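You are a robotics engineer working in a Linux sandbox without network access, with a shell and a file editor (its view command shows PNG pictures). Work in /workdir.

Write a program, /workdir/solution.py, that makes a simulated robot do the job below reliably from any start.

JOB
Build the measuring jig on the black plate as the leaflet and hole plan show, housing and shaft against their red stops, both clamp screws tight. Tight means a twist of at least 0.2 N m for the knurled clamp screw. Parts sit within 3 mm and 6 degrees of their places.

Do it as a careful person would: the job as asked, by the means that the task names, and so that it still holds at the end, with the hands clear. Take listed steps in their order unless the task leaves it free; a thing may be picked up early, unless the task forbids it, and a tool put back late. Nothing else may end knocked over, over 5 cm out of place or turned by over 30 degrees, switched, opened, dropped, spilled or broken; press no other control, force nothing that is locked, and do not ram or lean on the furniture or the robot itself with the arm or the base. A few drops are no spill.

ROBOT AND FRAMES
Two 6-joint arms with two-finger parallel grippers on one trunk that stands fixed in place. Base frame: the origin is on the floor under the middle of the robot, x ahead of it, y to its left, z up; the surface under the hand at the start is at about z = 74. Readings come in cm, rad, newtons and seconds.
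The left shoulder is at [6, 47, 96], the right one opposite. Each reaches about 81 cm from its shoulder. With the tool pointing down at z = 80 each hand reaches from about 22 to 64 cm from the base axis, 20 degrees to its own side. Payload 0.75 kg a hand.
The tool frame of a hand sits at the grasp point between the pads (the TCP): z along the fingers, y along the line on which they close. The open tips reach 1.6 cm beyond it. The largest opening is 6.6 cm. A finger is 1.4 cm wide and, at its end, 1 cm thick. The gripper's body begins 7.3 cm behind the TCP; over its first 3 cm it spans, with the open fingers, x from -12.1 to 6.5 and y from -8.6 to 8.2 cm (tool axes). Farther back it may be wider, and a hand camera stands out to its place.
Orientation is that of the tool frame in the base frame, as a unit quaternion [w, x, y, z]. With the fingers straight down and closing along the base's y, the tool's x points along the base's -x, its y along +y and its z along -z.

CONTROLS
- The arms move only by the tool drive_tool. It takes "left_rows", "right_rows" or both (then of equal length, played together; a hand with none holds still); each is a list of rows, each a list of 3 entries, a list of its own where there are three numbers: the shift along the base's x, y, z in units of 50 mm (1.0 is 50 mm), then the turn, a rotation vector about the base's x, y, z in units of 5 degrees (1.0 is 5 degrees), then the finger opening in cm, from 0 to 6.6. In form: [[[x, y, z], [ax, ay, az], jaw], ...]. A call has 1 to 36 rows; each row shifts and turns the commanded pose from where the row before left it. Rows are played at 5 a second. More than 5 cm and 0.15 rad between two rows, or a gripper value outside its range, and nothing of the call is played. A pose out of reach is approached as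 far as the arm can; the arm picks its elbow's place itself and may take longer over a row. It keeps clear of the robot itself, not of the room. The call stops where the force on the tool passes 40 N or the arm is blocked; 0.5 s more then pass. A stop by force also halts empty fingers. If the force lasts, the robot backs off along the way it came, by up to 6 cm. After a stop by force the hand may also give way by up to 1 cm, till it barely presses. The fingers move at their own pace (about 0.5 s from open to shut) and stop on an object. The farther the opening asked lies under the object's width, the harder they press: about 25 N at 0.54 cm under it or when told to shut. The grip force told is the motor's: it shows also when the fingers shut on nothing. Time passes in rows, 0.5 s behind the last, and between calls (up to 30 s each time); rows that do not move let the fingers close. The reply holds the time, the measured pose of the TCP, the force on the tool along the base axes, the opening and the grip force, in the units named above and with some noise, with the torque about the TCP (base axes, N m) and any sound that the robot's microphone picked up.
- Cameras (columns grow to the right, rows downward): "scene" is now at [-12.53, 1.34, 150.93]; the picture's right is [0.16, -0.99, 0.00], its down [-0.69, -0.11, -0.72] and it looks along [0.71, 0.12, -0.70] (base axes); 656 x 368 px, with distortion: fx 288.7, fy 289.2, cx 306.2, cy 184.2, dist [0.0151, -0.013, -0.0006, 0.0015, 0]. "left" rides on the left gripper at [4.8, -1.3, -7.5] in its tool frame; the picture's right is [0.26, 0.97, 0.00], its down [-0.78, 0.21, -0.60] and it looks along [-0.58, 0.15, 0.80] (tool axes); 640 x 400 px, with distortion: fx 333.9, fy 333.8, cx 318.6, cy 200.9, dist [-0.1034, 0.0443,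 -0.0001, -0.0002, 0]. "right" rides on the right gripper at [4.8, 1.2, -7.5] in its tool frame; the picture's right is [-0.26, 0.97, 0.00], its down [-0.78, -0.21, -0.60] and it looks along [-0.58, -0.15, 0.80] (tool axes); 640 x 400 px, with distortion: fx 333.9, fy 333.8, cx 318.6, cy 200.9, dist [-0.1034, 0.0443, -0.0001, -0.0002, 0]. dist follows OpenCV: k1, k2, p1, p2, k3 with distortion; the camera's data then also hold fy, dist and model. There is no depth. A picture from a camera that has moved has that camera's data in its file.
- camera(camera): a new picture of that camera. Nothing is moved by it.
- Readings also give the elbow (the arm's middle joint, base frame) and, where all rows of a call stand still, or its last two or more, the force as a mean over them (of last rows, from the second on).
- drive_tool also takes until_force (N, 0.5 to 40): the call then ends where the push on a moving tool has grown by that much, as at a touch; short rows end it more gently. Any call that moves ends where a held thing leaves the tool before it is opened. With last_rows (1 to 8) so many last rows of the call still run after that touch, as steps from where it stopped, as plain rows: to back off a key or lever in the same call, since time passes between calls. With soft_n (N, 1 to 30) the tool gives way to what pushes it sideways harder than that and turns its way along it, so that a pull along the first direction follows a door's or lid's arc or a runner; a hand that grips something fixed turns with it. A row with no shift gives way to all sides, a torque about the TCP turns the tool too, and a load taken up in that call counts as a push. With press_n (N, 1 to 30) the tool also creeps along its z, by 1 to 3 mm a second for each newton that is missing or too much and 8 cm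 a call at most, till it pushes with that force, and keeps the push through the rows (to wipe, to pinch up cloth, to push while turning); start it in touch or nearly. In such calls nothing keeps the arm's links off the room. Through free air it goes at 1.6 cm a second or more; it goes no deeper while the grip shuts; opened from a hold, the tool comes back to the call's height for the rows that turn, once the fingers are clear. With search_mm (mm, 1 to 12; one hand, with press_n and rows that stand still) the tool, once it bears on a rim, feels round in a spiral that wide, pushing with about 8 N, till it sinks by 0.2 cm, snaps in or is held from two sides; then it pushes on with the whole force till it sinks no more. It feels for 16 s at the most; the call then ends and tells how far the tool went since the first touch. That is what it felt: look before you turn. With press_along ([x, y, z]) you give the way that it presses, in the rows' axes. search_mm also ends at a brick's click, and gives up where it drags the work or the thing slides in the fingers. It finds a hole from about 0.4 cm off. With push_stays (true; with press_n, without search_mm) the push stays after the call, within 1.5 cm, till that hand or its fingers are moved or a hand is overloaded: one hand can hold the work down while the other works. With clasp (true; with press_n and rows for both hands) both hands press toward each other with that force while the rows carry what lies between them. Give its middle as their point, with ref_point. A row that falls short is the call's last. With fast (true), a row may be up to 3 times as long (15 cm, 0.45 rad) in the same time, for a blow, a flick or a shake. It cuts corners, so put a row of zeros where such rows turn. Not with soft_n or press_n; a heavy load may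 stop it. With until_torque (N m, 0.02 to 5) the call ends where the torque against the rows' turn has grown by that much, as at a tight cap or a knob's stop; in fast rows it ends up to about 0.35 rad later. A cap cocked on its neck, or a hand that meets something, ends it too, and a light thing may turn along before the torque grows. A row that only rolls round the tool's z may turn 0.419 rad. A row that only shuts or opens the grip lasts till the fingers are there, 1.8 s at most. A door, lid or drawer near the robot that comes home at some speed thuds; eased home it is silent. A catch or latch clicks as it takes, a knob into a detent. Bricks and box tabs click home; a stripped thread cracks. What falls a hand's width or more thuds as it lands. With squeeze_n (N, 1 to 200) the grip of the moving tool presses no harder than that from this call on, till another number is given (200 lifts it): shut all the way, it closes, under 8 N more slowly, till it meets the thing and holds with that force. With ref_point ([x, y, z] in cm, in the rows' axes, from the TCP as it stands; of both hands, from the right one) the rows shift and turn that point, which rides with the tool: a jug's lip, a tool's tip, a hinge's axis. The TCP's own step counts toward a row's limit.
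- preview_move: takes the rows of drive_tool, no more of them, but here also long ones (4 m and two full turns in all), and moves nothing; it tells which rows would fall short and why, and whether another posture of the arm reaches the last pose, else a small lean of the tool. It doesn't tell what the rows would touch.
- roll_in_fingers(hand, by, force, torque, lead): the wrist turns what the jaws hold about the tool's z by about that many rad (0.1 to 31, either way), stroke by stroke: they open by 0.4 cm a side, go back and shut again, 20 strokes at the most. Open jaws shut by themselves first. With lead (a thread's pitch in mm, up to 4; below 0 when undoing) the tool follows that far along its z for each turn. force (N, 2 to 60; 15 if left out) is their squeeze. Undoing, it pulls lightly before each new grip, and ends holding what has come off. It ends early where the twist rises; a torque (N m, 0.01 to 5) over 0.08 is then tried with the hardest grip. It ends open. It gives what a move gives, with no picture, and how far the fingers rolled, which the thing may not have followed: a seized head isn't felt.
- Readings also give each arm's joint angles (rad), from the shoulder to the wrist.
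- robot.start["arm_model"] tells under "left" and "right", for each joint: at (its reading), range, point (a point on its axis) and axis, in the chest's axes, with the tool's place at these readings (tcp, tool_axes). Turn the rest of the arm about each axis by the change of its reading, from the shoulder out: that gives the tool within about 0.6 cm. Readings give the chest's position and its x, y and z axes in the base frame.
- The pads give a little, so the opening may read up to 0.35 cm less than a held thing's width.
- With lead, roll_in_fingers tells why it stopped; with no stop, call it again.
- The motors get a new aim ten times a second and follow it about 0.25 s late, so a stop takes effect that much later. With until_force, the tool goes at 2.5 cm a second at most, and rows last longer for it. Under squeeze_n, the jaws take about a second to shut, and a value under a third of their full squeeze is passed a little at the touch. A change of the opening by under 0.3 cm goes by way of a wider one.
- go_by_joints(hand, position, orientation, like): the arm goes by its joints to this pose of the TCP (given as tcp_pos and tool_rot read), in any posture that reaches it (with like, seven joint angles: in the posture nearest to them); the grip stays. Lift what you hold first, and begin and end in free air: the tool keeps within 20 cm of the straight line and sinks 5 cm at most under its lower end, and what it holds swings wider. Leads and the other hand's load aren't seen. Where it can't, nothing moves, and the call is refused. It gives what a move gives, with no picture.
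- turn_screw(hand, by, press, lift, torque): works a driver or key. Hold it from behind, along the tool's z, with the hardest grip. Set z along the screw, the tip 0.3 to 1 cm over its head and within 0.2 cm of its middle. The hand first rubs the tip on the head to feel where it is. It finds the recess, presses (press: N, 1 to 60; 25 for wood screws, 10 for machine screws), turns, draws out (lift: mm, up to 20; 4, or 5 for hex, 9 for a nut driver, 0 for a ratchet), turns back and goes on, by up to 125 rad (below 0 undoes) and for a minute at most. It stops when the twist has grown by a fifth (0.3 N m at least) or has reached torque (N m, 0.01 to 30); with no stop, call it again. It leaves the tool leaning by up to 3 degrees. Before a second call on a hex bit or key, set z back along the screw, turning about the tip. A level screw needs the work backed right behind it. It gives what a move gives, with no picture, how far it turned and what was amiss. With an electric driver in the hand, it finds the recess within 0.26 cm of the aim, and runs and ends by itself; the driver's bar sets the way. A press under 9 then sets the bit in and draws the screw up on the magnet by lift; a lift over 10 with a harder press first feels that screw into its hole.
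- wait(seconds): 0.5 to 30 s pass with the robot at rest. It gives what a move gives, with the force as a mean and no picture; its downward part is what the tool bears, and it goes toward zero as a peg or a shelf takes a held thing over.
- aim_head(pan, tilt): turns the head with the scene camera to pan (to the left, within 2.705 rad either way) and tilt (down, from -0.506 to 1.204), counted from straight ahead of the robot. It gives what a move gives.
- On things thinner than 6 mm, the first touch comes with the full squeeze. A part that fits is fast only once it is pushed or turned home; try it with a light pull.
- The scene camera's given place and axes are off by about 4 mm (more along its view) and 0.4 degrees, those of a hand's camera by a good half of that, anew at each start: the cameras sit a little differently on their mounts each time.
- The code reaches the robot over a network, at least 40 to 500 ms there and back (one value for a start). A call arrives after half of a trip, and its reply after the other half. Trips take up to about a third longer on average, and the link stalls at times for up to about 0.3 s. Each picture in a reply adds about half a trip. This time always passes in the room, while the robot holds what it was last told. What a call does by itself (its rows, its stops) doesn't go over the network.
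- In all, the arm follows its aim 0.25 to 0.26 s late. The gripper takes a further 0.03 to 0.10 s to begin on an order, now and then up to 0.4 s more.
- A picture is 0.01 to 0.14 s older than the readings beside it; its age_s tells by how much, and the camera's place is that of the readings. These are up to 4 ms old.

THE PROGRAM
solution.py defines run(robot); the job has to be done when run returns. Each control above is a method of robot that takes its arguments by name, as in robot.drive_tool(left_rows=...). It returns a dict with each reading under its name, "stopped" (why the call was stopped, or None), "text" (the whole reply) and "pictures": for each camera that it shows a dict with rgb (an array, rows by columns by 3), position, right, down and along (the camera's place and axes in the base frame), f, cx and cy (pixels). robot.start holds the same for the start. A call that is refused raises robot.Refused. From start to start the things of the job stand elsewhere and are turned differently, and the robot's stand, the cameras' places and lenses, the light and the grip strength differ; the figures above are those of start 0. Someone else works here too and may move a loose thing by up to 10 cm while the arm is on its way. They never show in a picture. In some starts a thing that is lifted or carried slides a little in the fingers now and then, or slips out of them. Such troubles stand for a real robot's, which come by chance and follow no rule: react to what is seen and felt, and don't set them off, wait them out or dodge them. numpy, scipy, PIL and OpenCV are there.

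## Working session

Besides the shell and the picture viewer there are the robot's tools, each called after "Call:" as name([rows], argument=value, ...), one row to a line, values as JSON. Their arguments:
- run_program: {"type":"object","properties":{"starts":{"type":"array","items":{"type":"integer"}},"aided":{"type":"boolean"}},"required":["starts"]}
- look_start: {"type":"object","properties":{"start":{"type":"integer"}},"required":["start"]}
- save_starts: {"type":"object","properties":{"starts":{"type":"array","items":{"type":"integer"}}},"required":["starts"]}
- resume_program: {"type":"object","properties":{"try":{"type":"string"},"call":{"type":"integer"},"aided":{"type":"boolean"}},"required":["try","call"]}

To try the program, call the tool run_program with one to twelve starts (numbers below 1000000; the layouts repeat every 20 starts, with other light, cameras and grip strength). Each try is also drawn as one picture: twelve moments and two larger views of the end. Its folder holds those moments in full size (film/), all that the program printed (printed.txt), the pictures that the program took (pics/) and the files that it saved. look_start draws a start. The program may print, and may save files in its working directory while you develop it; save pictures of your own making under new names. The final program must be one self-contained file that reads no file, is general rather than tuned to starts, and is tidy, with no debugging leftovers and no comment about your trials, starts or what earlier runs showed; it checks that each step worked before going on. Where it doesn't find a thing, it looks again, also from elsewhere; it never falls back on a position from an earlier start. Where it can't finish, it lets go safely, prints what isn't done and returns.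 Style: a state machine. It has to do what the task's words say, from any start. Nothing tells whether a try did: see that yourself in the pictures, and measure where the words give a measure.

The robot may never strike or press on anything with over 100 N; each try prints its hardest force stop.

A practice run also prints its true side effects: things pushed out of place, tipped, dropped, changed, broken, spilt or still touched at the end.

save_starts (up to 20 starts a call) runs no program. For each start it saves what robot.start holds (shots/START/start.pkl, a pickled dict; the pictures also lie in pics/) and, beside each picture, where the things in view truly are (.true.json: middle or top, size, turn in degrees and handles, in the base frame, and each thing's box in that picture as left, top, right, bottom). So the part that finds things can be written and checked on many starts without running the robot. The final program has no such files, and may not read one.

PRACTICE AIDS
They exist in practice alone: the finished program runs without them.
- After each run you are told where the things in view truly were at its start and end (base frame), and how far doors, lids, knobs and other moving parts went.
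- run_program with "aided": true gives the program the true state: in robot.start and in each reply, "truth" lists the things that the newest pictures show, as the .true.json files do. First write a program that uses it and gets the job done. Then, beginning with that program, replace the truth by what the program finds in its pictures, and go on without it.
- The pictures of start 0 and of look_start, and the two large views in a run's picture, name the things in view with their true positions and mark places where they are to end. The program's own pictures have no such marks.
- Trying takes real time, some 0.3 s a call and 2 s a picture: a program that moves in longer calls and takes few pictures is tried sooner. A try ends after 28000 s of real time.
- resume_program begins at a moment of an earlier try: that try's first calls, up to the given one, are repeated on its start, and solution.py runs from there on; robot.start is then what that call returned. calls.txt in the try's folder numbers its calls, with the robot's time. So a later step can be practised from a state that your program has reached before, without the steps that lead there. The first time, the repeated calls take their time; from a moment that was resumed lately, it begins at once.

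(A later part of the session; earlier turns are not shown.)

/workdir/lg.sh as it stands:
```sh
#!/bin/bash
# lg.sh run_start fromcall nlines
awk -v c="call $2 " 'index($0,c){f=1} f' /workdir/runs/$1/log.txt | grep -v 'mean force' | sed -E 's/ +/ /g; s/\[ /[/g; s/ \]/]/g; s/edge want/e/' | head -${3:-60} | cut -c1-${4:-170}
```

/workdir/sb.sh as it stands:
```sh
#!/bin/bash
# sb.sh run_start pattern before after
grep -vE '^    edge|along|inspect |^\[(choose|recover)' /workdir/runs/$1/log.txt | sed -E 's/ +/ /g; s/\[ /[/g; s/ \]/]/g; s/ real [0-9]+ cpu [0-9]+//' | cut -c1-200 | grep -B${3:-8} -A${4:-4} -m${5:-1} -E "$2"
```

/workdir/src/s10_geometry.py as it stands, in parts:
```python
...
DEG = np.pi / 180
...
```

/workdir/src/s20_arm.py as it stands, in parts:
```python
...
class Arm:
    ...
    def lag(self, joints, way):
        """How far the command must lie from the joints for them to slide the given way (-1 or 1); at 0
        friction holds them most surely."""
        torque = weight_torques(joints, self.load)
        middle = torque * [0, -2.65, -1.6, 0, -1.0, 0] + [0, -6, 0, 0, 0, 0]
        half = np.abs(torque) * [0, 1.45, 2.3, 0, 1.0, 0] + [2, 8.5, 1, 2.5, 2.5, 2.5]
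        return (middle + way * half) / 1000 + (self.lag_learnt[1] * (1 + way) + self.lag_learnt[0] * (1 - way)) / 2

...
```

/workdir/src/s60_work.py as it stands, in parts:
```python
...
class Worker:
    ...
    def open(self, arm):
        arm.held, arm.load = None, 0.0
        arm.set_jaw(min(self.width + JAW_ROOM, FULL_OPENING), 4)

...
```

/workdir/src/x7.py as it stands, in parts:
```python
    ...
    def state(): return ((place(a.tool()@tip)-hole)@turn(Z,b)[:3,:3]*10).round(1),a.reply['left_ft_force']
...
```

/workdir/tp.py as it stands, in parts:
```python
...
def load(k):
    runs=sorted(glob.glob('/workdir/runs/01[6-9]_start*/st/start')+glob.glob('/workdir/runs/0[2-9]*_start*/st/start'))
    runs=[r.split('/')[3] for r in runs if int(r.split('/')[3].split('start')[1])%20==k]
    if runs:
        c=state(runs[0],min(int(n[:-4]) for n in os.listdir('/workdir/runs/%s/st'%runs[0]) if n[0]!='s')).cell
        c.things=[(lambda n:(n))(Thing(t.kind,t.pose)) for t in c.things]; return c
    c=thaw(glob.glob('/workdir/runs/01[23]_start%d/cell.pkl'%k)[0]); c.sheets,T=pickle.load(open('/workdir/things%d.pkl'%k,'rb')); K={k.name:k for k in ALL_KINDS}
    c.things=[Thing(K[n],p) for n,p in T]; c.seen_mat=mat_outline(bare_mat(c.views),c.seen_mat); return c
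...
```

```bash
cd /workdir; export OPENBLAS_NUM_THREADS=1; cat > t4.py <<'E'
from tp import *
S=pickle.load(open('runs/017_start2/st/start','rb')); print(np.array(S['arm_model']['left']['range']).T)
for r in (2,3,10,12):
    c=state('017_start%d'%r,min(int(n[:-4]) for n in os.listdir('/workdir/runs/017_start%d/st'%r) if n[0]!='s')).cell
    print(r,[ (a.errors[:6]/DEG).round(1) for a in c.arms])
a=c.arms[0]; j=np.array([0,1.4,.6,0,.4,0]); print(a.lag(j,-1),a.lag(j,1))
E
python3 t4.py; sed -n 95,99p runs/017_start2/calls.txt | cut -c1-400; ./lg.sh 017_start2 94 12 250; grep -h "at its end\|out of reach, app" runs/01[67]_*/log.txt | cut -c1-220 | sed 's/approached as far as the arm can//'
```

```text
[[-3.05 -1.82  0.    0.03 -3.05 -1.83 -3.05]
 [ 3.05  1.22  0.    3.11  3.05  2.2   3.05]]
2 [array([ 1. , -0.1, -0.2, -1.7,  0.7, -0. ]), array([ 2.1,  0.5, -0.3, -3.7, -3.1,  2.6])]
3 [array([-2.5,  0.1, -0.4,  6.1, -3.7,  1.2]), array([-0.3,  0.3, -0.3, -0.9,  0.2, -0.7])]
10 [array([-1.7,  0.2,  0.1,  5.3,  0.7, -2.9]), array([-0.7,  0.2, -0. ,  2.5,  1.5,  0.4])]
12 [array([-1.2,  0.5, -0.4,  2.9, -1. , -2.5]), array([-0.1, -0.1, -0.1, -0.8,  0. ,  2.2])]
[0. 0. 0. 0. 0. 0.] [0. 0. 0. 0. 0. 0.]
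95 210.8 s drive_tool
96 212.8 s drive_tool
97 214.2 s drive_tool
98 218.6 s drive_tool
99 219.4 s go_by_joints
[recover] call 94 pic 24 sim 207 real 225 cpu 22 
[choose] call 94 pic 24 sim 207 real 225 cpu 22 
[sweep] call 94 pic 24 sim 207 real 227 cpu 24 vee block [10.97 18.28 -1.3] [-2.59 0.25 0.]
 !! 97 None {'left hand out of reach, approached as far as the arm can': 'row 4 (row 4: joint 2 at its end (1 is at the shoulder); short by 0.6 cm and 0.0 rad)'}
SETBACK the left arm was stopped: out of reach
 truth [10.9 18.3 -1.3] yaw 17.0 tilt 90 est-true [0.68 -0.21 0.05]
[recover] call 97 pic 24 sim 214 real 232 cpu 24 
[choose] call 97 pic 24 sim 214 real 232 cpu 24 
[sweep] call 97 pic 24 sim 214 real 235 cpu 27 vee block [10.97 18.28 -1.3] [-2.29 1.22 0.]
SETBACK a move would leave the reach of the arm
 truth [10.9 18.3 -1.3] yaw 17.0 tilt 90 est-true [0.68 -0.21 0.05]
[recover] call 100 pic 24 sim 221 real 240 cpu 27 
   !! 130 None {'left hand out of reach, ': 'row 1 (row 1: joint 2 at its end (1 is at the shoulder); short by 0.3 cm and 0.0 rad)'}
   !! 97 None {'left hand out of reach, ': 'row 4 (row 4: joint 2 at its end (1 is at the shoulder); short by 0.6 cm and 0.0 rad)'}
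   !! 732 None {'left hand out of reach, ': 'row 3 (row 3: joint 2 at its end (1 is at the shoulder); short by 0.5 cm and 0.017 rad)'}
   !! 763 None {'left hand out of reach, ': 'row 3 (row 3: joint 2 at its end (1 is at the shoulder); short by 0.6 cm and 0.0 rad)'}
   !! 780 None {'left hand out of reach, ': 'row 3 (row 3: joint 2 at its end (1 is at the shoulder); short by 0.6 cm and 0.0 rad)'}
   !! 796 None {'left hand out of reach, ': 'row 6 (row 6: joint 2 at its end (1 is at the shoulder); short by 0.7 cm and 0.0 rad)'}
   !! 80 None {'right hand out of reach, ': 'row 1 (row 1: joint 2 at its end (1 is at the shoulder); short by 0.7 cm and 0.017 rad)'}
   !! 87 None {'right hand out of reach, ': 'row 1 (row 1: joint 2 at its end (1 is at the shoulder); short by 0.7 cm and 0.017 rad)'}
```

```bash
cd /workdir; ./sb.sh 017_start3 "out of reach" 8 50 | cut -c1-180
```

```text
[prepare] call 0 pic 0 sim 0 
[survey] call 39 pic 11 sim 66 
search 0 20 [] []
[sweep] call 73 pic 22 sim 128 strap [19.8 -3.49 -1.61] [-4.95 -2.62 0.]
 !! 80 None {'right hand out of reach, approached as far as the arm can': 'row 1 (row 1: joint 2 at its end (1 is at the shoulder); short by 0.7 cm and 0.017 rad)'}
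SETBACK the right arm was stopped: out of reach
 truth [19.7 -3.5 -1.5] yaw -62.0 tilt 0 est-true [0.95 0.13 -1.08]
[sweep] call 80 pic 22 sim 154 strap [19.8 -3.49 -1.61] [-7.07 -0.67 0.]
 !! 87 None {'right hand out of reach, approached as far as the arm can': 'row 1 (row 1: joint 2 at its end (1 is at the shoulder); short by 0.7 cm and 0.017 rad)'}
SETBACK the right arm was stopped: out of reach
 truth [19.7 -3.5 -1.5] yaw -62.0 tilt 0 est-true [0.95 0.13 -1.08]
[sweep] call 87 pic 22 sim 168 strap [19.8 -3.49 -1.61] [-5.35 1.65 0.]
 truth [19.7 -3.5 -1.5] yaw -62.0 tilt 0 est-true [-25.81 8.38 -1.08]
[search] call 100 pic 22 sim 193 
search 0 2 [] []
[fetch] call 107 pic 24 sim 208 rest post [2.5 17.78 -0.43] > B3 left cost 0.4 lean 2c w1.8
 locate ['0.81', '0.86', '0.85'] [0.66 -1.1 0.05 -1.52 0.05 -0.] [2.57 17.68 -0.83]
 locate ['0.84', '0.88', '0.87'] [-0.1 -0. 0.06 0. -0. 0.] [2.56 17.68 -0.82]
 locate ['0.86', '0.90', '0.91'] [0.04 0.02 -0.08 -0. -0.01 0.] [2.56 17.68 -0.83]
 grip [-0.31 -0. -0.19 0. 0.1 -0.] 1.66 1.8
 truth [2.4 17.8 -0.4] yaw 47.0 tilt 0 est-true [1.6 -1.19 -0.29]
[put] call 123 pic 27 sim 233 lean 0c
 trim 19 [-0.99 0.34 0.21 0.08 0.11 -0.04]
 in hand 0.89 0.89 10.5 [-0.13 -0.37 -0.15 -0.09 0.36 0.] 1.66
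 pressed 0.00 [0.82 0.35 0.05 0.25 0.01 0.24]
 trim 23 [-0.12 -0.13 0.39 0.07 -0.05 -0.04]
 confirm 0.87 12.0 [0.05 -0.05 0.22 0.19 -0.22 -0.] []
 truth [3. 6. 0.4] yaw 110.0 tilt 0 est-true [0.03 -0.06 0.22]
[fetch] call 140 pic 29 sim 263 rest post [20.63 22.95 -0.37] > B5 left cost 1.0 lean 21d w1.8
 locate ['0.79', '0.82', '0.82'] [-0.45 -0.75 -0.14 -2.72 0.48 -0.] [20.59 22.89 -0.78]
 locate ['0.80', '0.84', '0.84'] [-0.08 -0.09 -0.21 -0.01 0.01 0.] [20.58 22.89 -0.8]
 locate ['0.81', '0.85', '0.84'] [0.01 -0.02 -0.12 0. 0.01 -0.] [20.58 22.88 -0.82]
 grip [-0.08 -0. -0.46 0. -0.06 -0.] 1.65 1.8
 truth [20.4 22.9 -0.4] yaw 103.0 tilt 0 est-true [1.79 -0.16 -0.16]
[put] call 154 pic 32 sim 288 lean 23d
 trim 18 [-0.61 0.11 0.05 0.09 0.07 0.02]
 in hand 0.82 0.82 9.3 [-0.17 -0.42 0.02 -0.09 -0.34 -0.05] 1.65
 pressed 0.06 [1.35 -0.09 0.59 0.39 0.06 0.18]
 trim 23 [0.19 -0.06 0.13 0.03 -0.04 -0.04]
 confirm 0.83 8.6 [-0.03 0.03 0.38 -0.17 -0.14 0.] []
 truth [3. 0. 0.4] yaw 129.0 tilt 0 est-true [-0.04 0.04 0.38]
[fetch] call 170 pic 34 sim 316 rest post [-0.11 19.22 -1.12] > C4 left cost 4.3 lean 45c w1.8
 locate ['0.81', '0.85', '0.85'] [-1.18 -2.01 -0.57 -0.06 0.15 0.2] [0.14 19.16 -1.17]
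 locate ['0.84', '0.71', '0.88', '0.88'] [0.34 -0.02 -0.24 -0. 0. -0.21] [0.17 19.16 -1.2]
 locate ['0.84', '0.88', '0.88'] [0.12 0.02 -0.18 -0. 0.01 -0.2] [0.18 19.16 -1.21]
 grip [-1.33 0. 1.14 -0. -0.22 0.] 1.69 1.8
 truth [-0.2 19.2 -1.1] yaw -68.0 tilt 90 est-true [0.13 -1.83 -1.14]
[put] call 184 pic 37 sim 338 lean 45d
 trim 16 [0.39 0.86 0.1 0.17 0.11 0.08]
 in hand 0.83 0.83 10.0 [-0.1 -0.27 -0.29 0.01 0.21 0.01] 1.69
 pressed 0.00 [0.74 0.97 0.02 0.4 -0.01 -0.01]
 trim 19 [0.02 -0.32 -0.25 0.02 -0.07 0.02]
 confirm 0.86 12.0 [-0.01 -0.05 0.63 0.32 0.3 0.] []
 truth [0. 3. 0.4] yaw 51.0 tilt 0 est-true [0.01 -0.07 0.63]
[fetch] call 204 pic 39 sim 368 stop pin [-8.3 29.98 1.7] > A3 left cost 0.2 lean 10d w1.2
```

```bash
cd /workdir; grep -h -B14 -A3 "cut short" runs/017_start{3,9,13,15}/log.txt | grep -vE "edge|trim|\[(choose|recover)" | sed -E 's/ +/ /g; s/\[ /[/g; s/ \]/]/g' | cut -c1-200
```

```text
 screw 0.93 [3. -2.99 4.31] expected 4.32 0.15564008224789702
 stroke 2.45 2.45 twist 0.11 [0.08, 0.02, 0.12] [-19.8, -25.9, 4.5] [2. -1.54 9.39 -0.44 0.46 0.77]
 stroke 2.47 2.47 twist 0.16 [0.15, -0.02, 0.19] [-17.9, -26.4, 2.2] [4.61 -2.56 8.12 -0.56 0.37 0.64]
 !! 877 stopped in row 4 (right hand): the held thing left the tool; the commanded pose is now the measured one {'stopped in row 4 (right hand)': 'the held thing left the tool; the commanded pose is n
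 stroke 2.48 0.0 twist -0.03 [0.15, -0.07, -0.06] [-10.8, -11.2, -0.2] [2.18 5.54 22.96 -0.86 -1.23 149.24]
SETBACK the stroke round the screw was cut short
[inspect] call 879 pic 149 sim 1439 real 1743 cpu 64 
--
 screw 0.77 [-2.98 3. 4.23] expected 4.25 0.27766050755241206
 stroke 2.48 2.48 twist 0.04 [-0.13, -0.02, 0.04] [4.6, -4.8, -2.1] [0.72 0.13 -2.38 -0.24 -0.42 0.23]
 stroke 2.49 2.49 twist 0.02 [-0.2, -0.08, 0.02] [4.1, -4.6, -3.4] [0.47 0.23 0.2 -0.33 -0.75 0.21]
 stroke 2.44 2.44 twist 0.09 [-0.29, -0.07, 0.09] [0.9, -2.4, -5.3] [0.75 0.16 0.04 -0.29 -0.64 0.11]
 screw 0.77 [-2.99 3. 4.08] expected 4.10 0.23642982396686396
 stroke 2.47 2.47 twist 0.04 [-0.03, 0.27, 0.04] [6.6, -7.1, -1.3] [-0.06 0.58 -0.03 -0.19 -0.57 0.32]
 !! 1107 stopped in row 23 (left hand): the held thing left the tool; the commanded pose is now the measured one {'stopped in row 23 (left hand)': 'the held thing left the tool; the commanded pose is 
 stroke 2.48 0.0 twist -0.01 [-0.14, -0.14, -0.01] [-5.2, 6.1, -1.4] [-17.72 -0.27 -1.82 1.09 1.43 1.31]
SETBACK the stroke round the screw was cut short
[inspect] call 1109 pic 176 sim 1934 real 2264 cpu 71 
--
 stroke 2.47 2.47 twist 0.25 [-0.01, -0.13, 0.25] [4.4, -3.6, -5.7] [-0.19 4.98 0.24 0.37 -0.14 1.29]
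 stroke 2.48 2.51 twist 0.33 [0.03, 0.27, 0.33] [13.3, -10.6, -2.8] [-0.43 3.78 1.19 -0.2 -0.2 1.39]
 screw 0.89 [-2.99 3.01 4.11] expected 4.10 0.21811861939639596
 !! 1265 stopped in row 14 (left hand): the force on the tool passed its limit at 40 N (the readings are from after the stop); the commanded pose is now the measured one {'stopped in row 14 (left hand
 stroke 2.48 0.0 twist 0.03 [-0.24, -0.16, 0.02] [5.3, -3.9, -1.7] [15.34 -6.26 2.62 -3.59 -1.2 77.97]
SETBACK the stroke round the screw was cut short
[inspect] call 1267 pic 202 sim 2500 real 2808 cpu 53 
--
 screw 0.71 [-2.98 3. 4.27] expected 4.27 0.26923893051972775
 stroke 2.47 2.47 twist 0.06 [0.22, 0.17, 0.06] [10.1, -10.8, -10.4] [-0.14 0.63 -1.13 0.45 0.47 0.25]
 stroke 2.47 2.47 twist 0.00 [0.14, 0.02, 0.0] [5.3, -7.8, -7.5] [0.92 0.19 1.55 0.21 0.25 -0.11]
 stroke 2.45 2.45 twist -0.01 [0.39, 0.02, -0.02] [6.9, -8.5, -5.9] [-0.06 0.25 1.74 0.26 0.93 0.24]
 screw 0.76 [-2.98 3. 4.1] expected 4.11 0.3017229812492248
 stroke 2.47 2.47 twist -0.00 [-0.09, -0.18, 0.0] [0.8, -1.5, -12.6] [0.24 0.31 0.72 0.26 0.7 0.49]
 !! 1179 stopped in row 23 (left hand): the held thing left the tool; the commanded pose is now the measured one {'stopped in row 23 (left hand)': 'the held thing left the tool; the commanded pose is 
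 stroke 2.52 0.01 twist -0.03 [0.02, -0.06, -0.03] [-1.4, -0.5, 2.2] [-17.6 2.1 -0.24 1.84 3.27 0.8]
SETBACK the stroke round the screw was cut short
[inspect] call 1181 pic 201 sim 2255 real 2522 cpu 68 
--
 stroke 2.47 2.47 twist 0.05 [-0.02, 0.06, 0.05] [14.7, -16.7, -6.4] [-0.86 -1.13 -0.86 -0.57 0.21 0.08]
 stroke 2.49 2.49 twist 0.20 [0.03, -0.04, 0.2] [8.9, -9.5, -3.7] [-0.69 4.64 0.39 -0. 0.45 0.88]
 !! 1316 stopped in row 16 (left hand): the force on the tool passed its limit at 54 N (the readings are from after the stop); the commanded pose is now the measured one {'stopped in row 16 (left hand
 stroke 2.5 0.01 twist 0.01 [-0.17, -0.08, 0.01] [-0.7, 1.7, -0.8] [14.75 -7.93 4.55 -4.01 -1.03 60.13]
SETBACK the stroke round the screw was cut short
[inspect] call 1318 pic 222 sim 2649 real 2990 cpu 60 
```

```bash
cd /workdir; grep -n "\[tighten\]" runs/017_start3/log.txt; awk '/\[tighten\]/{f++} f==1' runs/017_start3/log.txt | grep -v trim | sed -E 's/ +/ /g; s/\[ /[/g; s/ \]/]/g; s/edge want/e/' | cut -c1-190 | head -70
```

```text
696:[tighten] call 769 pic 145 sim 1216 real 1421 cpu 62 
777:[tighten] call 890 pic 152 sim 1460 real 1759 cpu 64 
900:[tighten] call 1019 pic 171 sim 1710 real 2040 cpu 69 
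958:[tighten] call 1120 pic 179 sim 1952 real 2280 cpu 71 
[tighten] call 769 pic 145 sim 1216 real 1421 cpu 62 
 arc right 150.0 11.250000000000005 -0.19509032201612836
 screw 0.91 [3.01 -2.98 4.77] expected 4.80 0.2375047661678904
 e [-1.01 -0.16 -1.2] left [-0.43 0.94 -0.53 0.1 0.24 -0.09] F [-0.6, -0.6, -1.1] dq [0.43 -0.93 0.48 3.58 -1.71 0.72] True 0.0
 e [-0.43 0.94 -0.53] left [-0.63 0.32 -0.72 0. 0.28 0.08] F [2.0, 1.3, -0.4] dq [0.39 -0.57 1.65 2.23 -0.64 -1.15] True 0.0
 stroke 2.51 2.51 twist 0.07 [-0.06, -0.02, 0.06] [-10.1, -15.2, 3.8] [0.06 -0.79 0.37 -0.04 0.32 0.44]
 stroke 2.49 2.49 twist 0.06 [0.21, -0.02, 0.1] [-13.2, -16.1, 2.9] [0.62 -0.97 0.7 -0.33 0.48 0.15]
 e [-1.21 -0.67 0.16] left [-0.91 -0.64 -1.45 0. -0.23 0.05] F [-4.3, -5.6, -1.3] dq [1.06 0.2 5.16 -2.06 -1.55 -0.46] True 0.0
 e [-0.91 -0.64 -1.45] left [-0.04 -0.04 -2.68 0.49 -0.2 -0.33] F [-8.0, -8.0, -1.7] dq [-0.75 -0.83 6.65 2.35 -7.19 1.76] True 0.0
 e [-0.04 -0.04 -2.68] left [1.48 0.93 2.42 0.84 -0.76 -0.4] F [-9.9, -10.3, 0.4] dq [-0.73 -4.25 0.18 0.32 -5.44 2.95] True 0.0
 e [1.48 0.93 2.42] left [0.39 -1.02 -1.65 0.1 -0.28 0.04] F [13.6, 13.6, -1.0] dq [-0.94 7.47 -9.4 -2.58 8.89 -1.92] True 0.0
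 stroke 2.49 2.49 twist 0.03 [0.29, -0.05, 0.09] [-12.3, -18.1, 1.5] [1.28 -1.12 1.22 -0.15 0.21 0.07]
 screw 0.92 [3. -2.99 4.62] expected 4.62 0.05011862015877361
 e [-2.73 -2.16 -8.61] left [-1.68 -1.04 -1.91 0.08 -0.14 -0.04] F [-5.4, -7.1, 1.6] dq [1.15 -1.36 8.76 -1.01 -0.68 -0.04] True 0.0
 e [-1.68 -1.04 -1.91] left [-0.65 -0.45 -5.22 0.44 -0.43 -0.13] F [-4.5, -5.0, 0.3] dq [1. -0.28 11.93 -1.83 -10.85 -1.04] True 0.0
 e [-0.65 -0.45 -5.22] left [1.29 1.7 4.96 1.25 -1.09 -0.24] F [-6.3, -6.5, 1.0] dq [0.01 -7.02 -2.85 1.44 -1.85 0.47] True 0.0
 e [1.29 1.7 4.96] left [2.04 1.81 6.17 1.25 -1.34 -0.26] F [-3.0, -2.5, -3.8] dq [0.34 -10.28 -1.01 -1.65 -4.88 1.16] True 0.0
 stroke 2.48 2.48 twist -0.04 [0.34, -0.13, 0.03] [-10.7, -16.0, 0.1] [-0.76 -0.72 -6.18 -0.2 0.81 0.35]
 e [-2.26 -1.96 -5.02] left [-1.78 -1.59 -2.82 -0.18 -0.12 -0.18] F [-11.2, -12.1, -0.7] dq [1.4 -1.07 10.97 -3.27 -1.75 2.56] True 0.0
 e [-1.78 -1.59 -2.82] left [-1.77 0.45 -1.25 0.53 -0.22 -0.23] F [-5.2, -5.4, 0.9] dq [1.17 -0.68 6.02 4.48 -2.64 1.04] True 0.0
 e [-1.77 0.45 -1.25] left [0.12 1.14 -2.75 0.9 -0.78 -0.18] F [-8.1, -9.4, -0.8] dq [1.49 -1.76 8.28 -0.31 -13.5 -0.97] True 0.0
 e [0.12 1.14 -2.75] left [1.02 1.43 2.14 1.31 -1.25 -0.09] F [-7.1, -7.5, 0.4] dq [0.5 -8.55 9.49 0.43 -14.17 -4.04] True 0.0
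 stroke 2.51 2.51 twist -0.02 [0.37, -0.17, 0.06] [-12.7, -17.1, -4.7] [-0.23 -0.43 -1.95 -0.2 0.68 0.1]
 e [-2.62 -2.18 -8.15] left [-2.73 -2.48 -5.45 -0.17 0.13 -0.05] F [-11.7, -12.1, 0.4] dq [0.58 -4.03 25.88 -0.31 -11.31 -1.83] True 0.0
 e [-2.73 -2.48 -5.45] left [1.9 1.82 0.42 1.29 -1.22 -0.5] F [-11.8, -12.3, -1.0] dq [-0.25 -3.74 5.82 0.88 -17.08 1.85] True 0.0
 e [1.9 1.82 0.42] left [1.9 1.2 0.42 1.2 -1.2 -0.18] F [-1.4, -1.9, 0.0] dq [-1.06 0.35 -0.8 0.8 -9.55 -3.73] True 0.0
 e [1.9 1.2 0.42] left [1.8 1.1 0.22 1.2 -1.2 -0.18] F [-6.4, -5.9, -0.8] dq [-0.97 -0.66 1.96 0.61 -11.59 -3.23] True 0.0
 stroke 2.44 2.44 twist -0.00 [0.43, -0.1, 0.08] [-13.6, -19.7, 0.2] [0.39 -0.82 -0.12 -0.2 0.57 -0.13]
 screw 0.94 [3. -2.99 4.47] expected 4.47 0.05948222264151968
 e [-4.76 -5.61 -13.55] left [-2.15 -1.46 -5.98 0.26 -0.02 -0.17] F [-12.2, -12.4, 0.3] dq [-0.28 -0.43 20.74 3.62 -11.99 -3.1] True 0.0
 e [-2.15 -1.46 -5.98] left [0.59 0.42 -1.61 1.12 -0.82 -0.43] F [4.4, 3.7, 2.4] dq [-1.16 -1.02 7.68 3.05 -11.7 0.22] True 0.0
 stroke 2.45 2.47 twist -0.01 [0.38, -0.1, 0.06] [-16.5, -21.5, -0.7] [-0.01 -0.69 1.16 -0.3 0.77 0.09]
 e [-2.51 -4.14 -8.78] left [-2.43 -3.84 -7.68 -0.17 -0.05 -0.5] F [-12.1, -13.4, 0.0] dq [-0.53 -2.22 29.41 -2.82 -12.76 4.23] True 0.0
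 e [-2.43 -3.84 -7.68] left [2.39 1.18 0.17 1.82 -1.93 -0.65] F [-13.2, -13.1, 0.3] dq [-0.99 -14.32 26.92 -0.53 -34.42 -1.81] True 0.0
 e [-2.43 -3.42 2.32] left [-2.97 -3.76 -9.48 0.13 -0.44 -0.68] F [-2.4, -2.2, -1.7] dq [0.24 -3.32 37.77 -2.84 -20.3 3.97] True 0.0
 stroke 2.49 2.45 twist 0.14 [0.06, -0.04, 0.15] [-18.5, -24.9, 3.0] [1.98 -1.44 8.6 -0.53 0.35 0.3]
 e [-5.36 -4.27 -13.59] left [-3.86 -2.33 -10.73 0.35 -0.05 -0.41] F [-12.1, -12.3, -0.4] dq [0.64 4.37 27.38 3.83 -14.1 0.14] True 0.0
 e [-3.86 -2.33 -10.73] left [-0.43 0.64 -4.46 1.62 -1.33 -0.43] F [3.2, 3.1, 2.0] dq [0.44 -0.69 16.39 2.86 -19.42 -2.65] True 0.0
 e [-0.43 0.64 -4.46] left [2.13 2.98 1.32 2.33 -2.18 -0.69] F [-6.6, -5.6, 1.3] dq [0.88 -2.45 0.09 0.71 -16.03 2.92] True 0.0
 stroke 2.47 2.47 twist -0.02 [0.47, -0.13, 0.07] [-17.7, -23.7, 0.4] [0.3 -0.86 -0.2 -0.59 1.18 0.29]
 screw 0.93 [3. -2.99 4.31] expected 4.32 0.15564008224789702
 e [-5.76 -5.42 -13.78] left [-3.94 -3.32 -10.3 0.34 -0.3 -0.52] F [-12.8, -12.6, -0.7] dq [0.74 -7.58 48.76 0.86 -28.13 -0.28] True 0.0
 e [-3.94 -3.32 -10.3] left [4.19 4.66 1.33 2.7 -2.75 -0.49] F [-7.6, -7.8, 1.5] dq [1.05 0.4 -6.35 -1.08 -22.57 -2.57] True 0.0
 e [-3.1 -2.73 -4.9] left [-3.77 -3.23 -11. 0.3 -0.15 -0.3] F [-13.0, -13.3, -0.1] dq [0.11 -2.07 41.03 2.34 -23.96 -4.07] True 0.0
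 stroke 2.45 2.45 twist 0.11 [0.08, 0.02, 0.12] [-19.8, -25.9, 4.5] [2. -1.54 9.39 -0.44 0.46 0.77]
 e [-5.16 -5.41 -13.9] left [-4.38 -5. -13.21 -0.07 -0.09 -0.48] F [-12.4, -12.3, 0.9] dq [0.23 -7.47 57.93 -1.76 -31.88 -0.93] True 0.0
 e [-4.38 -5. -13.21] left [5.42 4.99 5.39 3.34 -3.44 -0.93] F [-12.3, -12.7, -0.6] dq [0.09 -19.92 19.1 -1.1 -43.58 -0.09] True 0.0
 e [-4. -4.14 -5.31] left [-3.57 -4.57 -8.52 0.55 -0.64 -0.6] F [-12.8, -14.0, 0.6] dq [-0.5 -16.58 60.58 -1.04 -33.11 -1.17] True 0.0
 stroke 2.47 2.47 twist 0.16 [0.15, -0.02, 0.19] [-17.9, -26.4, 2.2] [4.61 -2.56 8.12 -0.56 0.37 0.64]
 e [-5.54 -5.73 -13.91] left [-4.57 -4.58 -13.13 0.03 -0.14 -0.49] F [-11.3, -12.6, 2.1] dq [0.45 -4.33 51.66 -0.52 -27.13 -1.71] True 0.0
 e [-4.57 -4.58 -13.13] left [3.7 5.14 3.57 3.13 -2.83 -0.88] F [-9.5, -9.2, 0.6] dq [0.61 -9.31 5.42 3.63 -29.49 1.52] True 0.0
 !! 877 stopped in row 4 (right hand): the held thing left the tool; the commanded pose is now the measured one {'stopped in row 4 (right hand)': 'the held thing left the tool; the commanded
 stroke 2.48 0.0 twist -0.03 [0.15, -0.07, -0.06] [-10.8, -11.2, -0.2] [2.18 5.54 22.96 -0.86 -1.23 149.24]
SETBACK the stroke round the screw was cut short
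[recover] call 879 pic 149 sim 1439 real 1743 cpu 64 
[choose] call 879 pic 149 sim 1439 real 1743 cpu 64 
[inspect] call 879 pic 149 sim 1439 real 1743 cpu 64 
 inspect housing the rests False 0.84 106.8 [0.42 0.12 -0.21 -0.14 0.22 -0.09] [-0.48 -0.38 -0.19]
 inspect stop pin A9 False 0.89 16.6 [0.06 -0.13 -0.01 -0.4 -0.18 0.] []
 inspect stop pin C2 False 0.84 17.1 [0.01 0.2 -0.02 0.59 0.21 -0.] []
 inspect stop pin A5 False 0.85 18.1 [0.06 0.17 0. 0.39 0.17 0.] []
 inspect stop pin A3 False 0.80 19.5 [-0.11 0.13 -0.01 0.53 0.88 -0.] []
 inspect rest post B5 True 0.00 0.0 [0. 0. 0. 0. 0. 0.] []
 inspect rest post C4 True 0.94 1.8 [0.06 -0.01 0.01 -0.01 0.04 -0.] []
 inspect rest post B3 True 0.00 0.0 [0. 0. 0. 0. 0. 0.] []
 inspect heel post E4 True 0.93 10.0 [-0.16 0.01 0.11 -0.19 0.5 -0.] []
 inspect heel post B7 True 0.95 9.5 [-0.07 0.27 0.09 0.77 0.32 -0.] []
 inspect strap B6 True 0.86 52.7 [-0.54 -0.09 -0.16 -0.13 0.01 0.42] []
 inspect shaft the vees False 0.87 70.3 [0.51 -0.11 -0.15 -0. -0.05 -0.08] [-0.51]
 inspect vee block D9 True 0.84 23.6 [0.08 -0.09 0.01 -0.18 -0.17 -0.32] []
```

```bash
cd /workdir; for s in 3 4 6 7 9 10 13 15 17 19; do echo "== $s"; grep -E "^  arc|   stroke|\[tighten" runs/017_start$s/log.txt | sed -E 's/ +/ /g; s/\[ /[/g; s/ \]/]/g' | awk '/arc/{printf "\n%s %d %d %.1f: ",$2,$3,$4,$5} /stroke/{gsub(/[\[\],]/,""); f=sqrt($9*$9+$10*$10+$11*$11); printf "%s/%d/%d,%d ",$5,f,sqrt($12*$12+$13*$13),$14}'; echo; done
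```

```text
== 3

right 150 11 -0.2: 0.07/18/0,0 0.06/21/1,0 0.03/21/1,1 -0.04/19/1,-6 -0.02/21/0,-1 -0.00/23/0,0 -0.01/27/0,1 0.14/31/2,8 -0.02/29/0,0 0.11/32/2,9 0.16/31/5,8 -0.03/15/5,22 
right 150 11 -0.2: 0.10/26/1,7 0.22/19/0,-1 0.16/18/2,0 0.22/16/1,-1 0.22/17/1,0 0.30/16/1,0 
left 150 0 -0.0: 0.07/12/0,0 -0.05/18/1,0 -0.00/13/0,1 0.03/12/1,0 -0.02/15/1,1 -0.01/14/1,0 0.06/10/1,0 0.04/11/1,0 0.07/9/0,0 0.04/6/0,-2 0.02/7/0,0 0.09/5/0,0 0.04/9/0,0 -0.01/8/17,-1 
left 150 0 -0.0: 0.23/17/0,0 0.26/18/0,0 0.34/9/0,0 
== 4

left 150 11 -0.2: -0.02/16/1,-1 0.01/17/0,0 0.02/17/1,0 0.00/14/1,0 0.07/14/1,0 0.01/15/2,0 -0.04/15/2,0 -0.05/15/0,1 0.01/7/1,1 -0.04/14/2,0 0.11/12/2,0 -0.01/14/2,0 0.05/12/1,0 0.29/14/2,-2 0.32/11/1,-1 0.38/12/4,0 
left 150 0 -0.0: -0.02/16/0,-1 0.02/17/0,0 0.02/17/0,0 0.01/7/0,0 0.02/11/0,0 0.03/13/0,1 0.02/7/0,0 0.01/7/0,1 0.01/9/1,0 0.03/10/1,0 0.01/9/1,1 0.04/11/0,1 0.01/12/0,1 0.25/12/1,3 0.27/10/0,3 0.29/14/0,3 
== 6

right 97 33 -0.6: -0.08/22/2,0 -0.03/19/0,0 -0.13/18/2,-2 -0.02/18/3,0 -0.08/18/3,0 -0.03/16/3,1 -0.04/17/1,0 0.05/8/2,0 -0.03/23/2,0 -0.08/19/2,0 0.01/20/2,1 -0.03/23/2,1 -0.11/17/2,-1 -0.07/19/2,0 -0.07/18/1,0 -0.09/15/2,0 -0.04/15/2,0 -0.04/23/2,0 -0.05/16/2,0 -0.02/19/2,0 0.27/16/1,1 0.23/12/1,-1 0.17/15/1,0 
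left 120 22 -0.4: -0.01/13/1,-1 -0.07/18/1,1 -0.03/14/1,-1 0.01/16/1,0 0.05/14/2,-1 0.00/17/1,0 0.04/19/0,0 -0.01/16/0,-2 0.03/13/0,-2 -0.02/18/1,-2 0.05/12/1,0 0.04/23/1,1 0.07/15/1,0 0.07/19/1,0 -0.01/21/0,1 0.05/14/1,0 0.15/16/2,0 0.30/15/5,0 0.28/16/1,0 
== 7

left 104 22 -0.4: -0.05/19/0,0 -0.04/16/0,0 -0.11/19/0,1 -0.08/18/1,1 -0.06/18/0,0 -0.06/17/0,0 -0.00/14/0,0 0.03/18/0,0 0.08/17/0,1 -0.00/19/0,0 0.02/15/0,0 -0.09/18/0,0 0.03/14/0,-1 -0.08/19/0,0 -0.05/21/0,0 0.00/15/3,5 -0.04/16/0,0 -0.07/18/1,0 0.13/15/1,0 0.24/15/0,0 0.22/16/1,0 
left 150 0 -0.0: 0.09/10/1,1 -0.01/15/1,1 0.01/15/0,1 0.01/17/1,1 0.05/17/1,0 0.04/13/1,1 0.05/14/1,1 0.09/16/1,0 0.04/11/1,1 0.03/14/1,0 0.02/15/1,1 0.07/20/1,-1 0.04/11/1,1 0.13/15/1,2 0.19/10/1,4 0.21/11/1,3 0.17/16/1,4 0.25/11/1,3 0.24/17/0,4 0.30/13/0,4 
== 9

left 90 22 -0.4: 0.10/11/0,0 0.04/14/1,1 -0.05/15/0,0 -0.06/17/0,-1 -0.05/18/0,0 -0.08/17/1,0 0.02/18/0,1 0.08/14/1,1 -0.09/19/0,1 0.02/17/0,0 -0.07/16/1,0 0.04/13/0,1 -0.09/15/0,0 -0.06/19/0,0 -0.10/16/0,-1 -0.11/13/0,0 -0.09/17/0,1 -0.07/19/0,0 -0.02/17/0,0 -0.01/18/0,1 -0.08/20/0,1 0.16/18/1,-3 0.34/15/1,1 0.33/17/2,0 
left 150 0 -0.0: 0.05/13/0,0 0.09/8/1,-1 0.06/6/1,1 0.06/10/0,0 0.01/13/0,2 0.03/6/0,0 0.06/12/0,1 -0.01/10/0,1 0.01/11/0,-1 0.05/21/1,0 0.03/12/0,1 0.07/11/0,1 -0.01/20/0,-2 0.25/8/4,0 0.33/17/3,1 0.03/6/16,2 
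left 150 0 -0.0: 0.38/13/0,-2 
== 10

right 37 33 -0.6: 0.00/19/1,-2 -0.08/18/1,-1 -0.04/17/1,0 0.03/21/1,0 -0.01/15/1,0 -0.12/21/0,0 -0.10/17/1,1 -0.15/22/1,-1 -0.04/17/1,-1 -0.09/19/1,0 -0.12/22/2,-3 -0.02/17/1,0 -0.04/20/1,1 0.06/18/1,0 0.02/18/0,0 -0.00/19/1,0 -0.05/19/1,-1 -0.17/19/1,0 -0.03/21/0,0 -0.04/15/1,0 -0.09/22/1,0 -0.01/21/1,-1 -0.08/20/1,-1 -0.02/20/1,-1 -0.07/17/0,-1 -0.11/15/0,-1 -0.08/20/1,0 -0.09/19/0,0 -0.01/19/0,-1 -0.02/18/1,0 -0.07/28/0,-1 -0.08/21/1,0 -0.07/20/1,0 -0.11/17/1,0 -0.10/21/1,1 -0.11/19/1,2 -0.01/21/0,0 -0.19/18/0,0 -0.07/17/1,1 -0.10/22/1,3 0.00/23/0,0 -0.09/20/1,1 -0.08/24/1,-1 -0.02/17/1,1 -0.06/13/1,1 -0.09/23/1,2 -0.07/30/0,0 -0.05/27/1,-5 -0.17/22/1,-6 -0.11/23/1,-2 0.09/25/0,1 0.26/17/1,0 0.16/14/1,0 0.23/18/2,1 
== 13

left 150 11 -0.2: -0.05/14/1,-1 -0.02/10/1,0 -0.03/15/0,0 0.00/18/1,0 0.02/13/1,0 -0.02/15/2,0 -0.01/15/1,0 -0.01/16/1,0 -0.00/14/2,1 -0.05/14/1,-1 0.07/11/2,0 -0.04/14/1,0 -0.02/15/2,0 0.33/12/0,-1 0.36/11/0,-1 0.26/13/0,-1 
left 150 0 -0.0: -0.02/10/0,0 0.01/7/0,0 0.06/8/0,0 -0.02/10/0,0 0.09/8/1,0 0.03/11/0,0 0.00/15/0,0 0.06/12/0,1 0.02/13/0,1 0.06/18/0,-1 0.00/12/0,1 -0.01/12/0,1 -0.00/12/0,0 -0.03/2/17,0 
left 150 0 -0.0: 0.26/6/0,-1 0.24/9/0,-1 0.36/9/1,0 
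== 15

left 120 33 -0.6: -0.11/18/1,0 -0.15/19/1,-1 -0.12/20/1,0 0.02/19/1,0 -0.08/23/1,0 -0.10/19/1,0 -0.07/21/1,0 -0.05/21/1,0 -0.06/19/2,0 -0.08/22/1,0 -0.08/20/1,1 -0.04/19/1,0 -0.07/20/1,0 -0.09/19/1,0 -0.09/21/0,0 -0.01/16/1,1 0.12/18/1,1 0.09/17/2,0 0.16/19/1,0 0.20/18/3,0 0.20/17/1,-1 
left 150 0 -0.0: 0.01/5/1,1 0.04/17/1,-1 0.03/13/1,0 0.03/10/0,1 0.03/9/0,0 -0.00/5/0,1 0.04/11/0,1 0.05/18/0,1 -0.02/15/0,0 0.05/21/1,0 0.05/18/1,2 0.04/20/1,0 0.05/23/1,0 0.20/13/4,0 0.01/2/16,4 
left 150 0 -0.0: 0.14/9/1,-1 0.16/16/0,-1 0.18/4/1,0 0.22/7/0,0 0.18/4/0,0 0.15/13/1,0 0.24/16/2,0 0.22/13/1,0 0.23/18/1,-1 
== 17

left 150 0 -0.0: 0.05/6/1,-2 0.06/11/2,0 0.06/11/1,0 0.04/8/1,0 0.06/3/1,1 0.01/12/1,0 0.04/9/2,1 0.03/10/2,0 -0.01/10/1,0 0.08/8/1,0 0.05/13/0,0 0.07/4/2,0 0.07/8/1,0 0.41/15/0,0 0.38/10/0,0 0.28/13/0,-1 
left 150 0 -0.0: 0.06/3/1,0 0.03/5/1,0 0.05/7/1,1 -0.01/7/0,1 0.00/7/1,0 0.01/3/0,0 0.04/1/1,0 0.02/3/0,1 0.11/4/1,0 0.01/12/0,0 0.02/3/0,1 0.05/5/0,1 0.04/4/1,0 0.24/9/2,0 0.27/10/1,0 0.35/3/0,0 
== 19

right 82 33 -0.6: 0.05/16/0,0 0.09/16/0,0 -0.07/19/0,1 0.05/17/0,0 -0.03/18/0,2 -0.04/22/1,0 0.09/18/0,1 -0.08/24/1,0 -0.07/18/1,-3 -0.15/18/2,-2 -0.02/17/1,0 0.05/20/1,0 -0.08/17/1,0 -0.15/22/1,1 -0.07/17/1,1 -0.06/15/1,0 -0.07/17/1,1 -0.04/16/1,2 -0.07/18/1,1 -0.11/20/1,0 -0.12/20/1,1 -0.14/13/1,0 -0.07/20/1,1 -0.01/20/1,1 0.38/16/1,1 0.37/17/1,1 0.32/16/1,2 
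left 120 22 -0.4: -0.09/11/1,0 -0.10/17/1,0 -0.09/18/1,0 -0.09/19/1,1 -0.11/18/1,-1 0.03/12/1,0 -0.09/20/1,0 -0.09/20/1,0 0.04/18/1,1 -0.04/20/1,0 -0.10/20/1,0 -0.11/20/1,2 -0.11/19/1,1 -0.06/21/1,0 -0.14/19/1,0 -0.09/17/0,0 0.37/19/0,0 0.36/18/2,0 0.35/18/1,1 
```

```bash
cd /workdir; export OPENBLAS_NUM_THREADS=1; cat > t4.py <<'E'
from tp import *
np.set_printoptions(precision=0,suppress=True,linewidth=200)
for r in sys.argv[1:]:
  print(r)
  for n in sorted(int(n[:-4]) for n in os.listdir('/workdir/runs/%s/st'%r) if n[0]!='s'):
    c=state(r,n).cell
    print(n,*[ (a.lag_learnt*1000).round().astype(int).tolist() for a in c.arms], c.working and c.working.side)
E
python3 t4.py 017_start3 017_start4 | sed 's/, / /g'
```

```text
017_start3
73 [[3 3 3 0 0 3] [3 1 -2 1 -2 4]] [[-2 3 4 1 3 -3] [0 1 -3 3 -4 0]] right
80 [[3 3 3 0 0 3] [3 1 -2 1 -2 4]] [[-2 0 -5 8 4 -8] [0 15 -3 3 -4 -2]] right
87 [[3 3 3 0 0 3] [3 1 -2 1 -2 4]] [[-1 3 -2 8 4 -3] [0 10 -3 -1 -3 -4]] right
100 [[3 3 3 0 0 3] [3 1 -2 1 -2 4]] [[-4 3 -2 4 0 -3] [0 30 1 3 6 0]] right
107 [[3 3 3 0 0 3] [3 1 -2 1 -2 4]] [[-4 3 -1 1 -4 -3] [2 24 1 2 7 0]] right
140 [[1 0 0 1 -6 -1] [0 1 0 0 0 1]] [[-2 4 -1 1 -4 -2] [2 24 1 -1 3 0]] left
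170 [[1 -6 3 -1 -4 0] [1 1 2 0 -1 5]] [[-2 4 -1 1 -4 -2] [2 24 1 -1 3 0]] left
204 [[2 -7 3 5 -2 3] [2 -2 6 3 -3 2]] [[-2 4 -1 1 -4 -2] [2 24 1 -1 3 0]] left
238 [[2 -7 8 -1 -5 7] [2 0 0 2 -2 7]] [[-2 4 -1 1 -4 -2] [2 24 1 -1 3 0]] left
268 [[1 -4 14 1 0 6] [4 1 -1 -1 1 7]] [[-2 4 -1 1 -4 -2] [2 24 1 -1 3 0]] left
300 [[3 -8 15 1 -3 7] [4 0 0 -2 0 8]] [[-2 4 -1 1 -4 -2] [2 24 1 -1 3 0]] left
337 [[2 -5 9 2 -2 7] [2 -1 -3 -1 -3 5]] [[-2 4 -1 1 -4 -2] [2 24 1 -1 3 0]] left
370 [[2 0 9 2 -3 6] [2 -1 -1 1 -3 5]] [[-2 1 0 5 2 -3] [2 2 -5 1 1 -1]] right
405 [[1 -5 6 4 -2 4] [2 -3 1 4 -2 3]] [[2 1 0 2 2 -3] [2 2 -6 1 3 3]] left
434 [[1 -6 4 -1 0 3] [5 -1 -4 3 -3 7]] [[2 1 0 2 2 -3] [2 2 -6 1 3 3]] left
464 [[1 -7 4 1 -5 3] [4 -5 7 4 -1 5]] [[2 1 0 2 2 -3] [2 2 -6 1 3 3]] left
508 [[1 -3 4 1 -3 3] [2 -5 3 2 -1 4]] [[-1 1 -3 2 5 0] [0 2 -7 0 2 0]] right
537 [[1 -8 7 -3 -8 5] [1 -5 6 -1 -4 8]] [[-4 3 -3 2 4 0] [0 2 -5 0 2 -2]] left
566 [[1 -2 7 -3 -8 8] [5 -5 3 0 -3 8]] [[-3 0 6 2 -5 1] [1 -6 5 2 -3 3]] right
602 [[1 -2 7 -3 -8 8] [5 -5 3 0 -3 8]] [[-2 -6 6 2 -4 5] [1 -6 7 -2 -3 1]] right
628 [[1 -2 7 -3 -8 8] [5 -5 3 0 -3 8]] [[-2 -9 12 -3 -4 4] [0 -5 4 -2 -8 -3]] right
653 [[1 -3 11 -5 -3 7] [3 -3 1 -3 1 4]] [[-6 -3 12 1 -3 0] [0 -5 1 -2 -8 -3]] left
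657 [[1 -3 6 -5 -4 5] [3 -4 6 -1 1 6]] [[-6 -3 12 1 -3 0] [0 -5 1 -2 -8 -3]] left
664 [[-1 -3 7 -5 -4 4] [3 -2 6 2 -3 7]] [[-6 -3 12 1 -3 0] [0 -5 1 -2 -8 -3]] left
673 [[1 -4 6 -5 -2 5] [3 -2 2 2 -1 8]] [[-6 -3 12 1 -3 0] [0 -5 1 -2 -8 -3]] left
685 [[2 -5 1 -4 6 6] [4 2 -1 1 -1 8]] [[-6 -3 12 1 -3 0] [0 -5 1 -2 -8 -3]] left
692 [[1 -5 -5 -3 5 6] [3 4 0 3 -1 5]] [[-6 -3 12 1 -3 0] [0 -5 1 -2 -8 -3]] left
701 [[2 -6 4 0 3 7] [1 -2 -1 2 -1 7]] [[-6 -3 12 1 -3 0] [0 -5 1 -2 -8 -3]] left
726 [[3 -6 4 1 -3 7] [0 1 3 0 -3 4]] [[-6 -3 12 1 -3 0] [0 -5 1 -2 -8 -3]] left
739 [[3 0 2 1 -2 4] [1 2 0 2 -3 3]] [[-6 -3 7 -1 -4 -1] [-1 -2 1 -2 -8 -3]] right
769 [[3 0 2 1 -2 4] [1 2 0 2 -3 3]] [[-4 -8 8 3 -4 -6] [-2 -1 -2 8 -3 -5]] right
879 [[3 0 2 1 -2 4] [1 2 0 2 -3 3]] [[-1 -30 20 4 -8 -7] [0 -30 20 4 -8 -7]] right
890 [[3 0 2 1 -2 4] [1 2 0 2 -3 3]] [[-1 -18 14 1 -1 -2] [1 -24 8 3 -6 -3]] right
938 [[3 0 2 1 -2 4] [1 2 0 2 -3 3]] [[-1 2 -11 2 1 1] [1 5 -1 -4 5 2]] right
948 [[3 0 1 1 -3 4] [1 1 0 2 -3 6]] [[-3 6 -10 -1 1 -1] [-1 11 -5 1 6 -1]] left
966 [[3 5 1 1 -3 5] [1 1 -1 2 -3 6]] [[-3 6 -14 -5 2 2] [4 1 -6 1 6 6]] right
974 [[3 5 1 1 -3 5] [1 1 -1 2 -3 6]] [[-3 3 -8 -4 2 -1] [3 2 -4 3 4 5]] right
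983 [[3 5 1 1 -3 5] [1 1 -1 2 -3 6]] [[-3 2 4 -3 1 -3] [0 -3 -4 3 1 1]] right
1019 [[3 5 1 1 -3 5] [1 1 -1 2 -3 6]] [[-2 -3 2 0 0 2] [0 -2 2 4 -1 1]] right
1109 [[1 -5 19 2 -7 -1] [2 -11 4 0 -8 4]] [[-2 2 2 -1 0 2] [0 -2 1 4 -1 1]] left
1120 [[0 -5 7 4 -6 -3] [0 -2 1 -1 -3 0]] [[-2 2 2 -1 0 2] [0 -2 1 4 -1 1]] left
1146 [[1 0 -9 2 0 -1] [1 5 -3 -1 6 -1]] [[-2 2 2 -1 0 2] [0 -2 1 4 -1 1]] left
1157 [[0 4 -6 0 1 -2] [-1 6 -1 2 2 -3]] [[-2 2 0 -4 0 4] [1 2 1 4 -1 1]] right
017_start4
73 [[1 0 -2 -1 0 -1] [5 0 -4 0 4 6]] [[-2 1 -4 -3 1 1] [2 4 -3 -2 2 5]] right
108 [[-1 -2 6 1 -1 -1] [1 0 2 -1 1 0]] [[-2 2 -4 -3 1 0] [2 4 -4 -2 4 5]] left
136 [[1 -2 8 3 -7 3] [2 -4 5 -3 -2 -1]] [[-2 2 -4 -3 1 0] [2 4 -4 -2 4 5]] left
166 [[0 -5 10 -2 -6 2] [1 -6 10 0 -3 3]] [[-2 2 -4 -3 1 0] [2 4 -4 -2 4 5]] left
197 [[0 -1 5 -1 -3 2] [4 -2 0 0 -2 5]] [[-2 2 -4 -3 1 0] [2 4 -4 -2 4 5]] left
226 [[0 -1 9 -2 -2 4] [3 0 -1 -4 -3 4]] [[-2 2 -4 -3 1 0] [2 4 -4 -2 4 5]] left
261 [[0 -1 13 3 -2 5] [2 0 1 -1 0 2]] [[-2 2 -4 -3 1 0] [2 4 -4 -2 4 5]] left
292 [[1 1 4 2 0 5] [4 -1 0 -1 -1 3]] [[-2 2 -4 -3 1 0] [2 4 -4 -2 4 5]] left
320 [[3 2 2 0 -3 3] [3 3 -3 -1 1 6]] [[-2 2 -4 -3 1 0] [2 4 -4 -2 4 5]] left
350 [[2 0 1 2 -4 7] [2 -1 0 0 1 5]] [[-2 2 -4 -3 1 0] [2 4 -4 -2 4 5]] left
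379 [[2 0 -2 3 -1 5] [2 3 -5 0 2 6]] [[-2 2 -4 -3 1 0] [2 4 -4 -2 4 5]] left
411 [[3 2 -7 0 -1 8] [3 1 -11 -1 4 8]] [[-2 2 -4 -3 1 0] [2 4 -4 -2 4 5]] left
442 [[3 1 -4 0 -2 5] [2 2 -9 -1 3 7]] [[-2 2 -4 -3 1 0] [2 4 -4 -2 4 5]] left
473 [[3 3 -4 0 0 5] [0 2 -6 -2 3 6]] [[0 2 -1 -5 -6 -1] [0 -5 2 -2 2 4]] right
522 [[1 1 1 -8 -6 5] [1 -1 -5 -4 1 8]] [[0 3 -1 -5 -6 -1] [0 -5 -2 -2 2 2]] left
549 [[1 -1 1 -8 -6 5] [2 -1 -1 -1 2 8]] [[0 -2 3 1 0 -1] [0 -2 1 1 -3 1]] right
581 [[2 0 0 -4 -3 5] [2 0 -4 -3 2 8]] [[4 0 3 0 0 1] [0 -2 1 1 -3 1]] left
591 [[2 2 -3 -3 -3 6] [1 2 -1 1 2 8]] [[4 0 3 0 0 1] [0 -2 1 1 -3 1]] left
623 [[2 2 -3 0 -1 6] [0 2 -2 1 2 5]] [[0 -2 3 -4 -1 -4] [1 -6 -3 5 3 3]] right
734 [[-5 16 -20 2 8 5] [1 22 -3 -4 8 4]] [[3 1 3 -2 -1 -1] [1 -6 -2 5 2 3]] left
744 [[-3 16 -20 -1 7 6] [-2 17 -15 -3 6 4]] [[3 1 3 -2 -1 -1] [1 -6 -2 5 2 3]] left
790 [[-3 11 -20 1 7 6] [-6 17 -9 -3 6 0]] [[1 -6 7 -5 -2 -1] [0 -4 2 -3 -2 4]] right
906 [[-5 22 -8 -4 -8 8] [-3 27 -17 -8 -8 8]] [[-2 -2 7 -5 -2 -2] [0 -4 -1 0 0 4]] left
915 [[-6 28 -15 -1 -7 4] [-5 30 -15 0 -5 1]] [[-2 -2 7 -5 -2 -2] [0 -4 -1 0 0 4]] left
```

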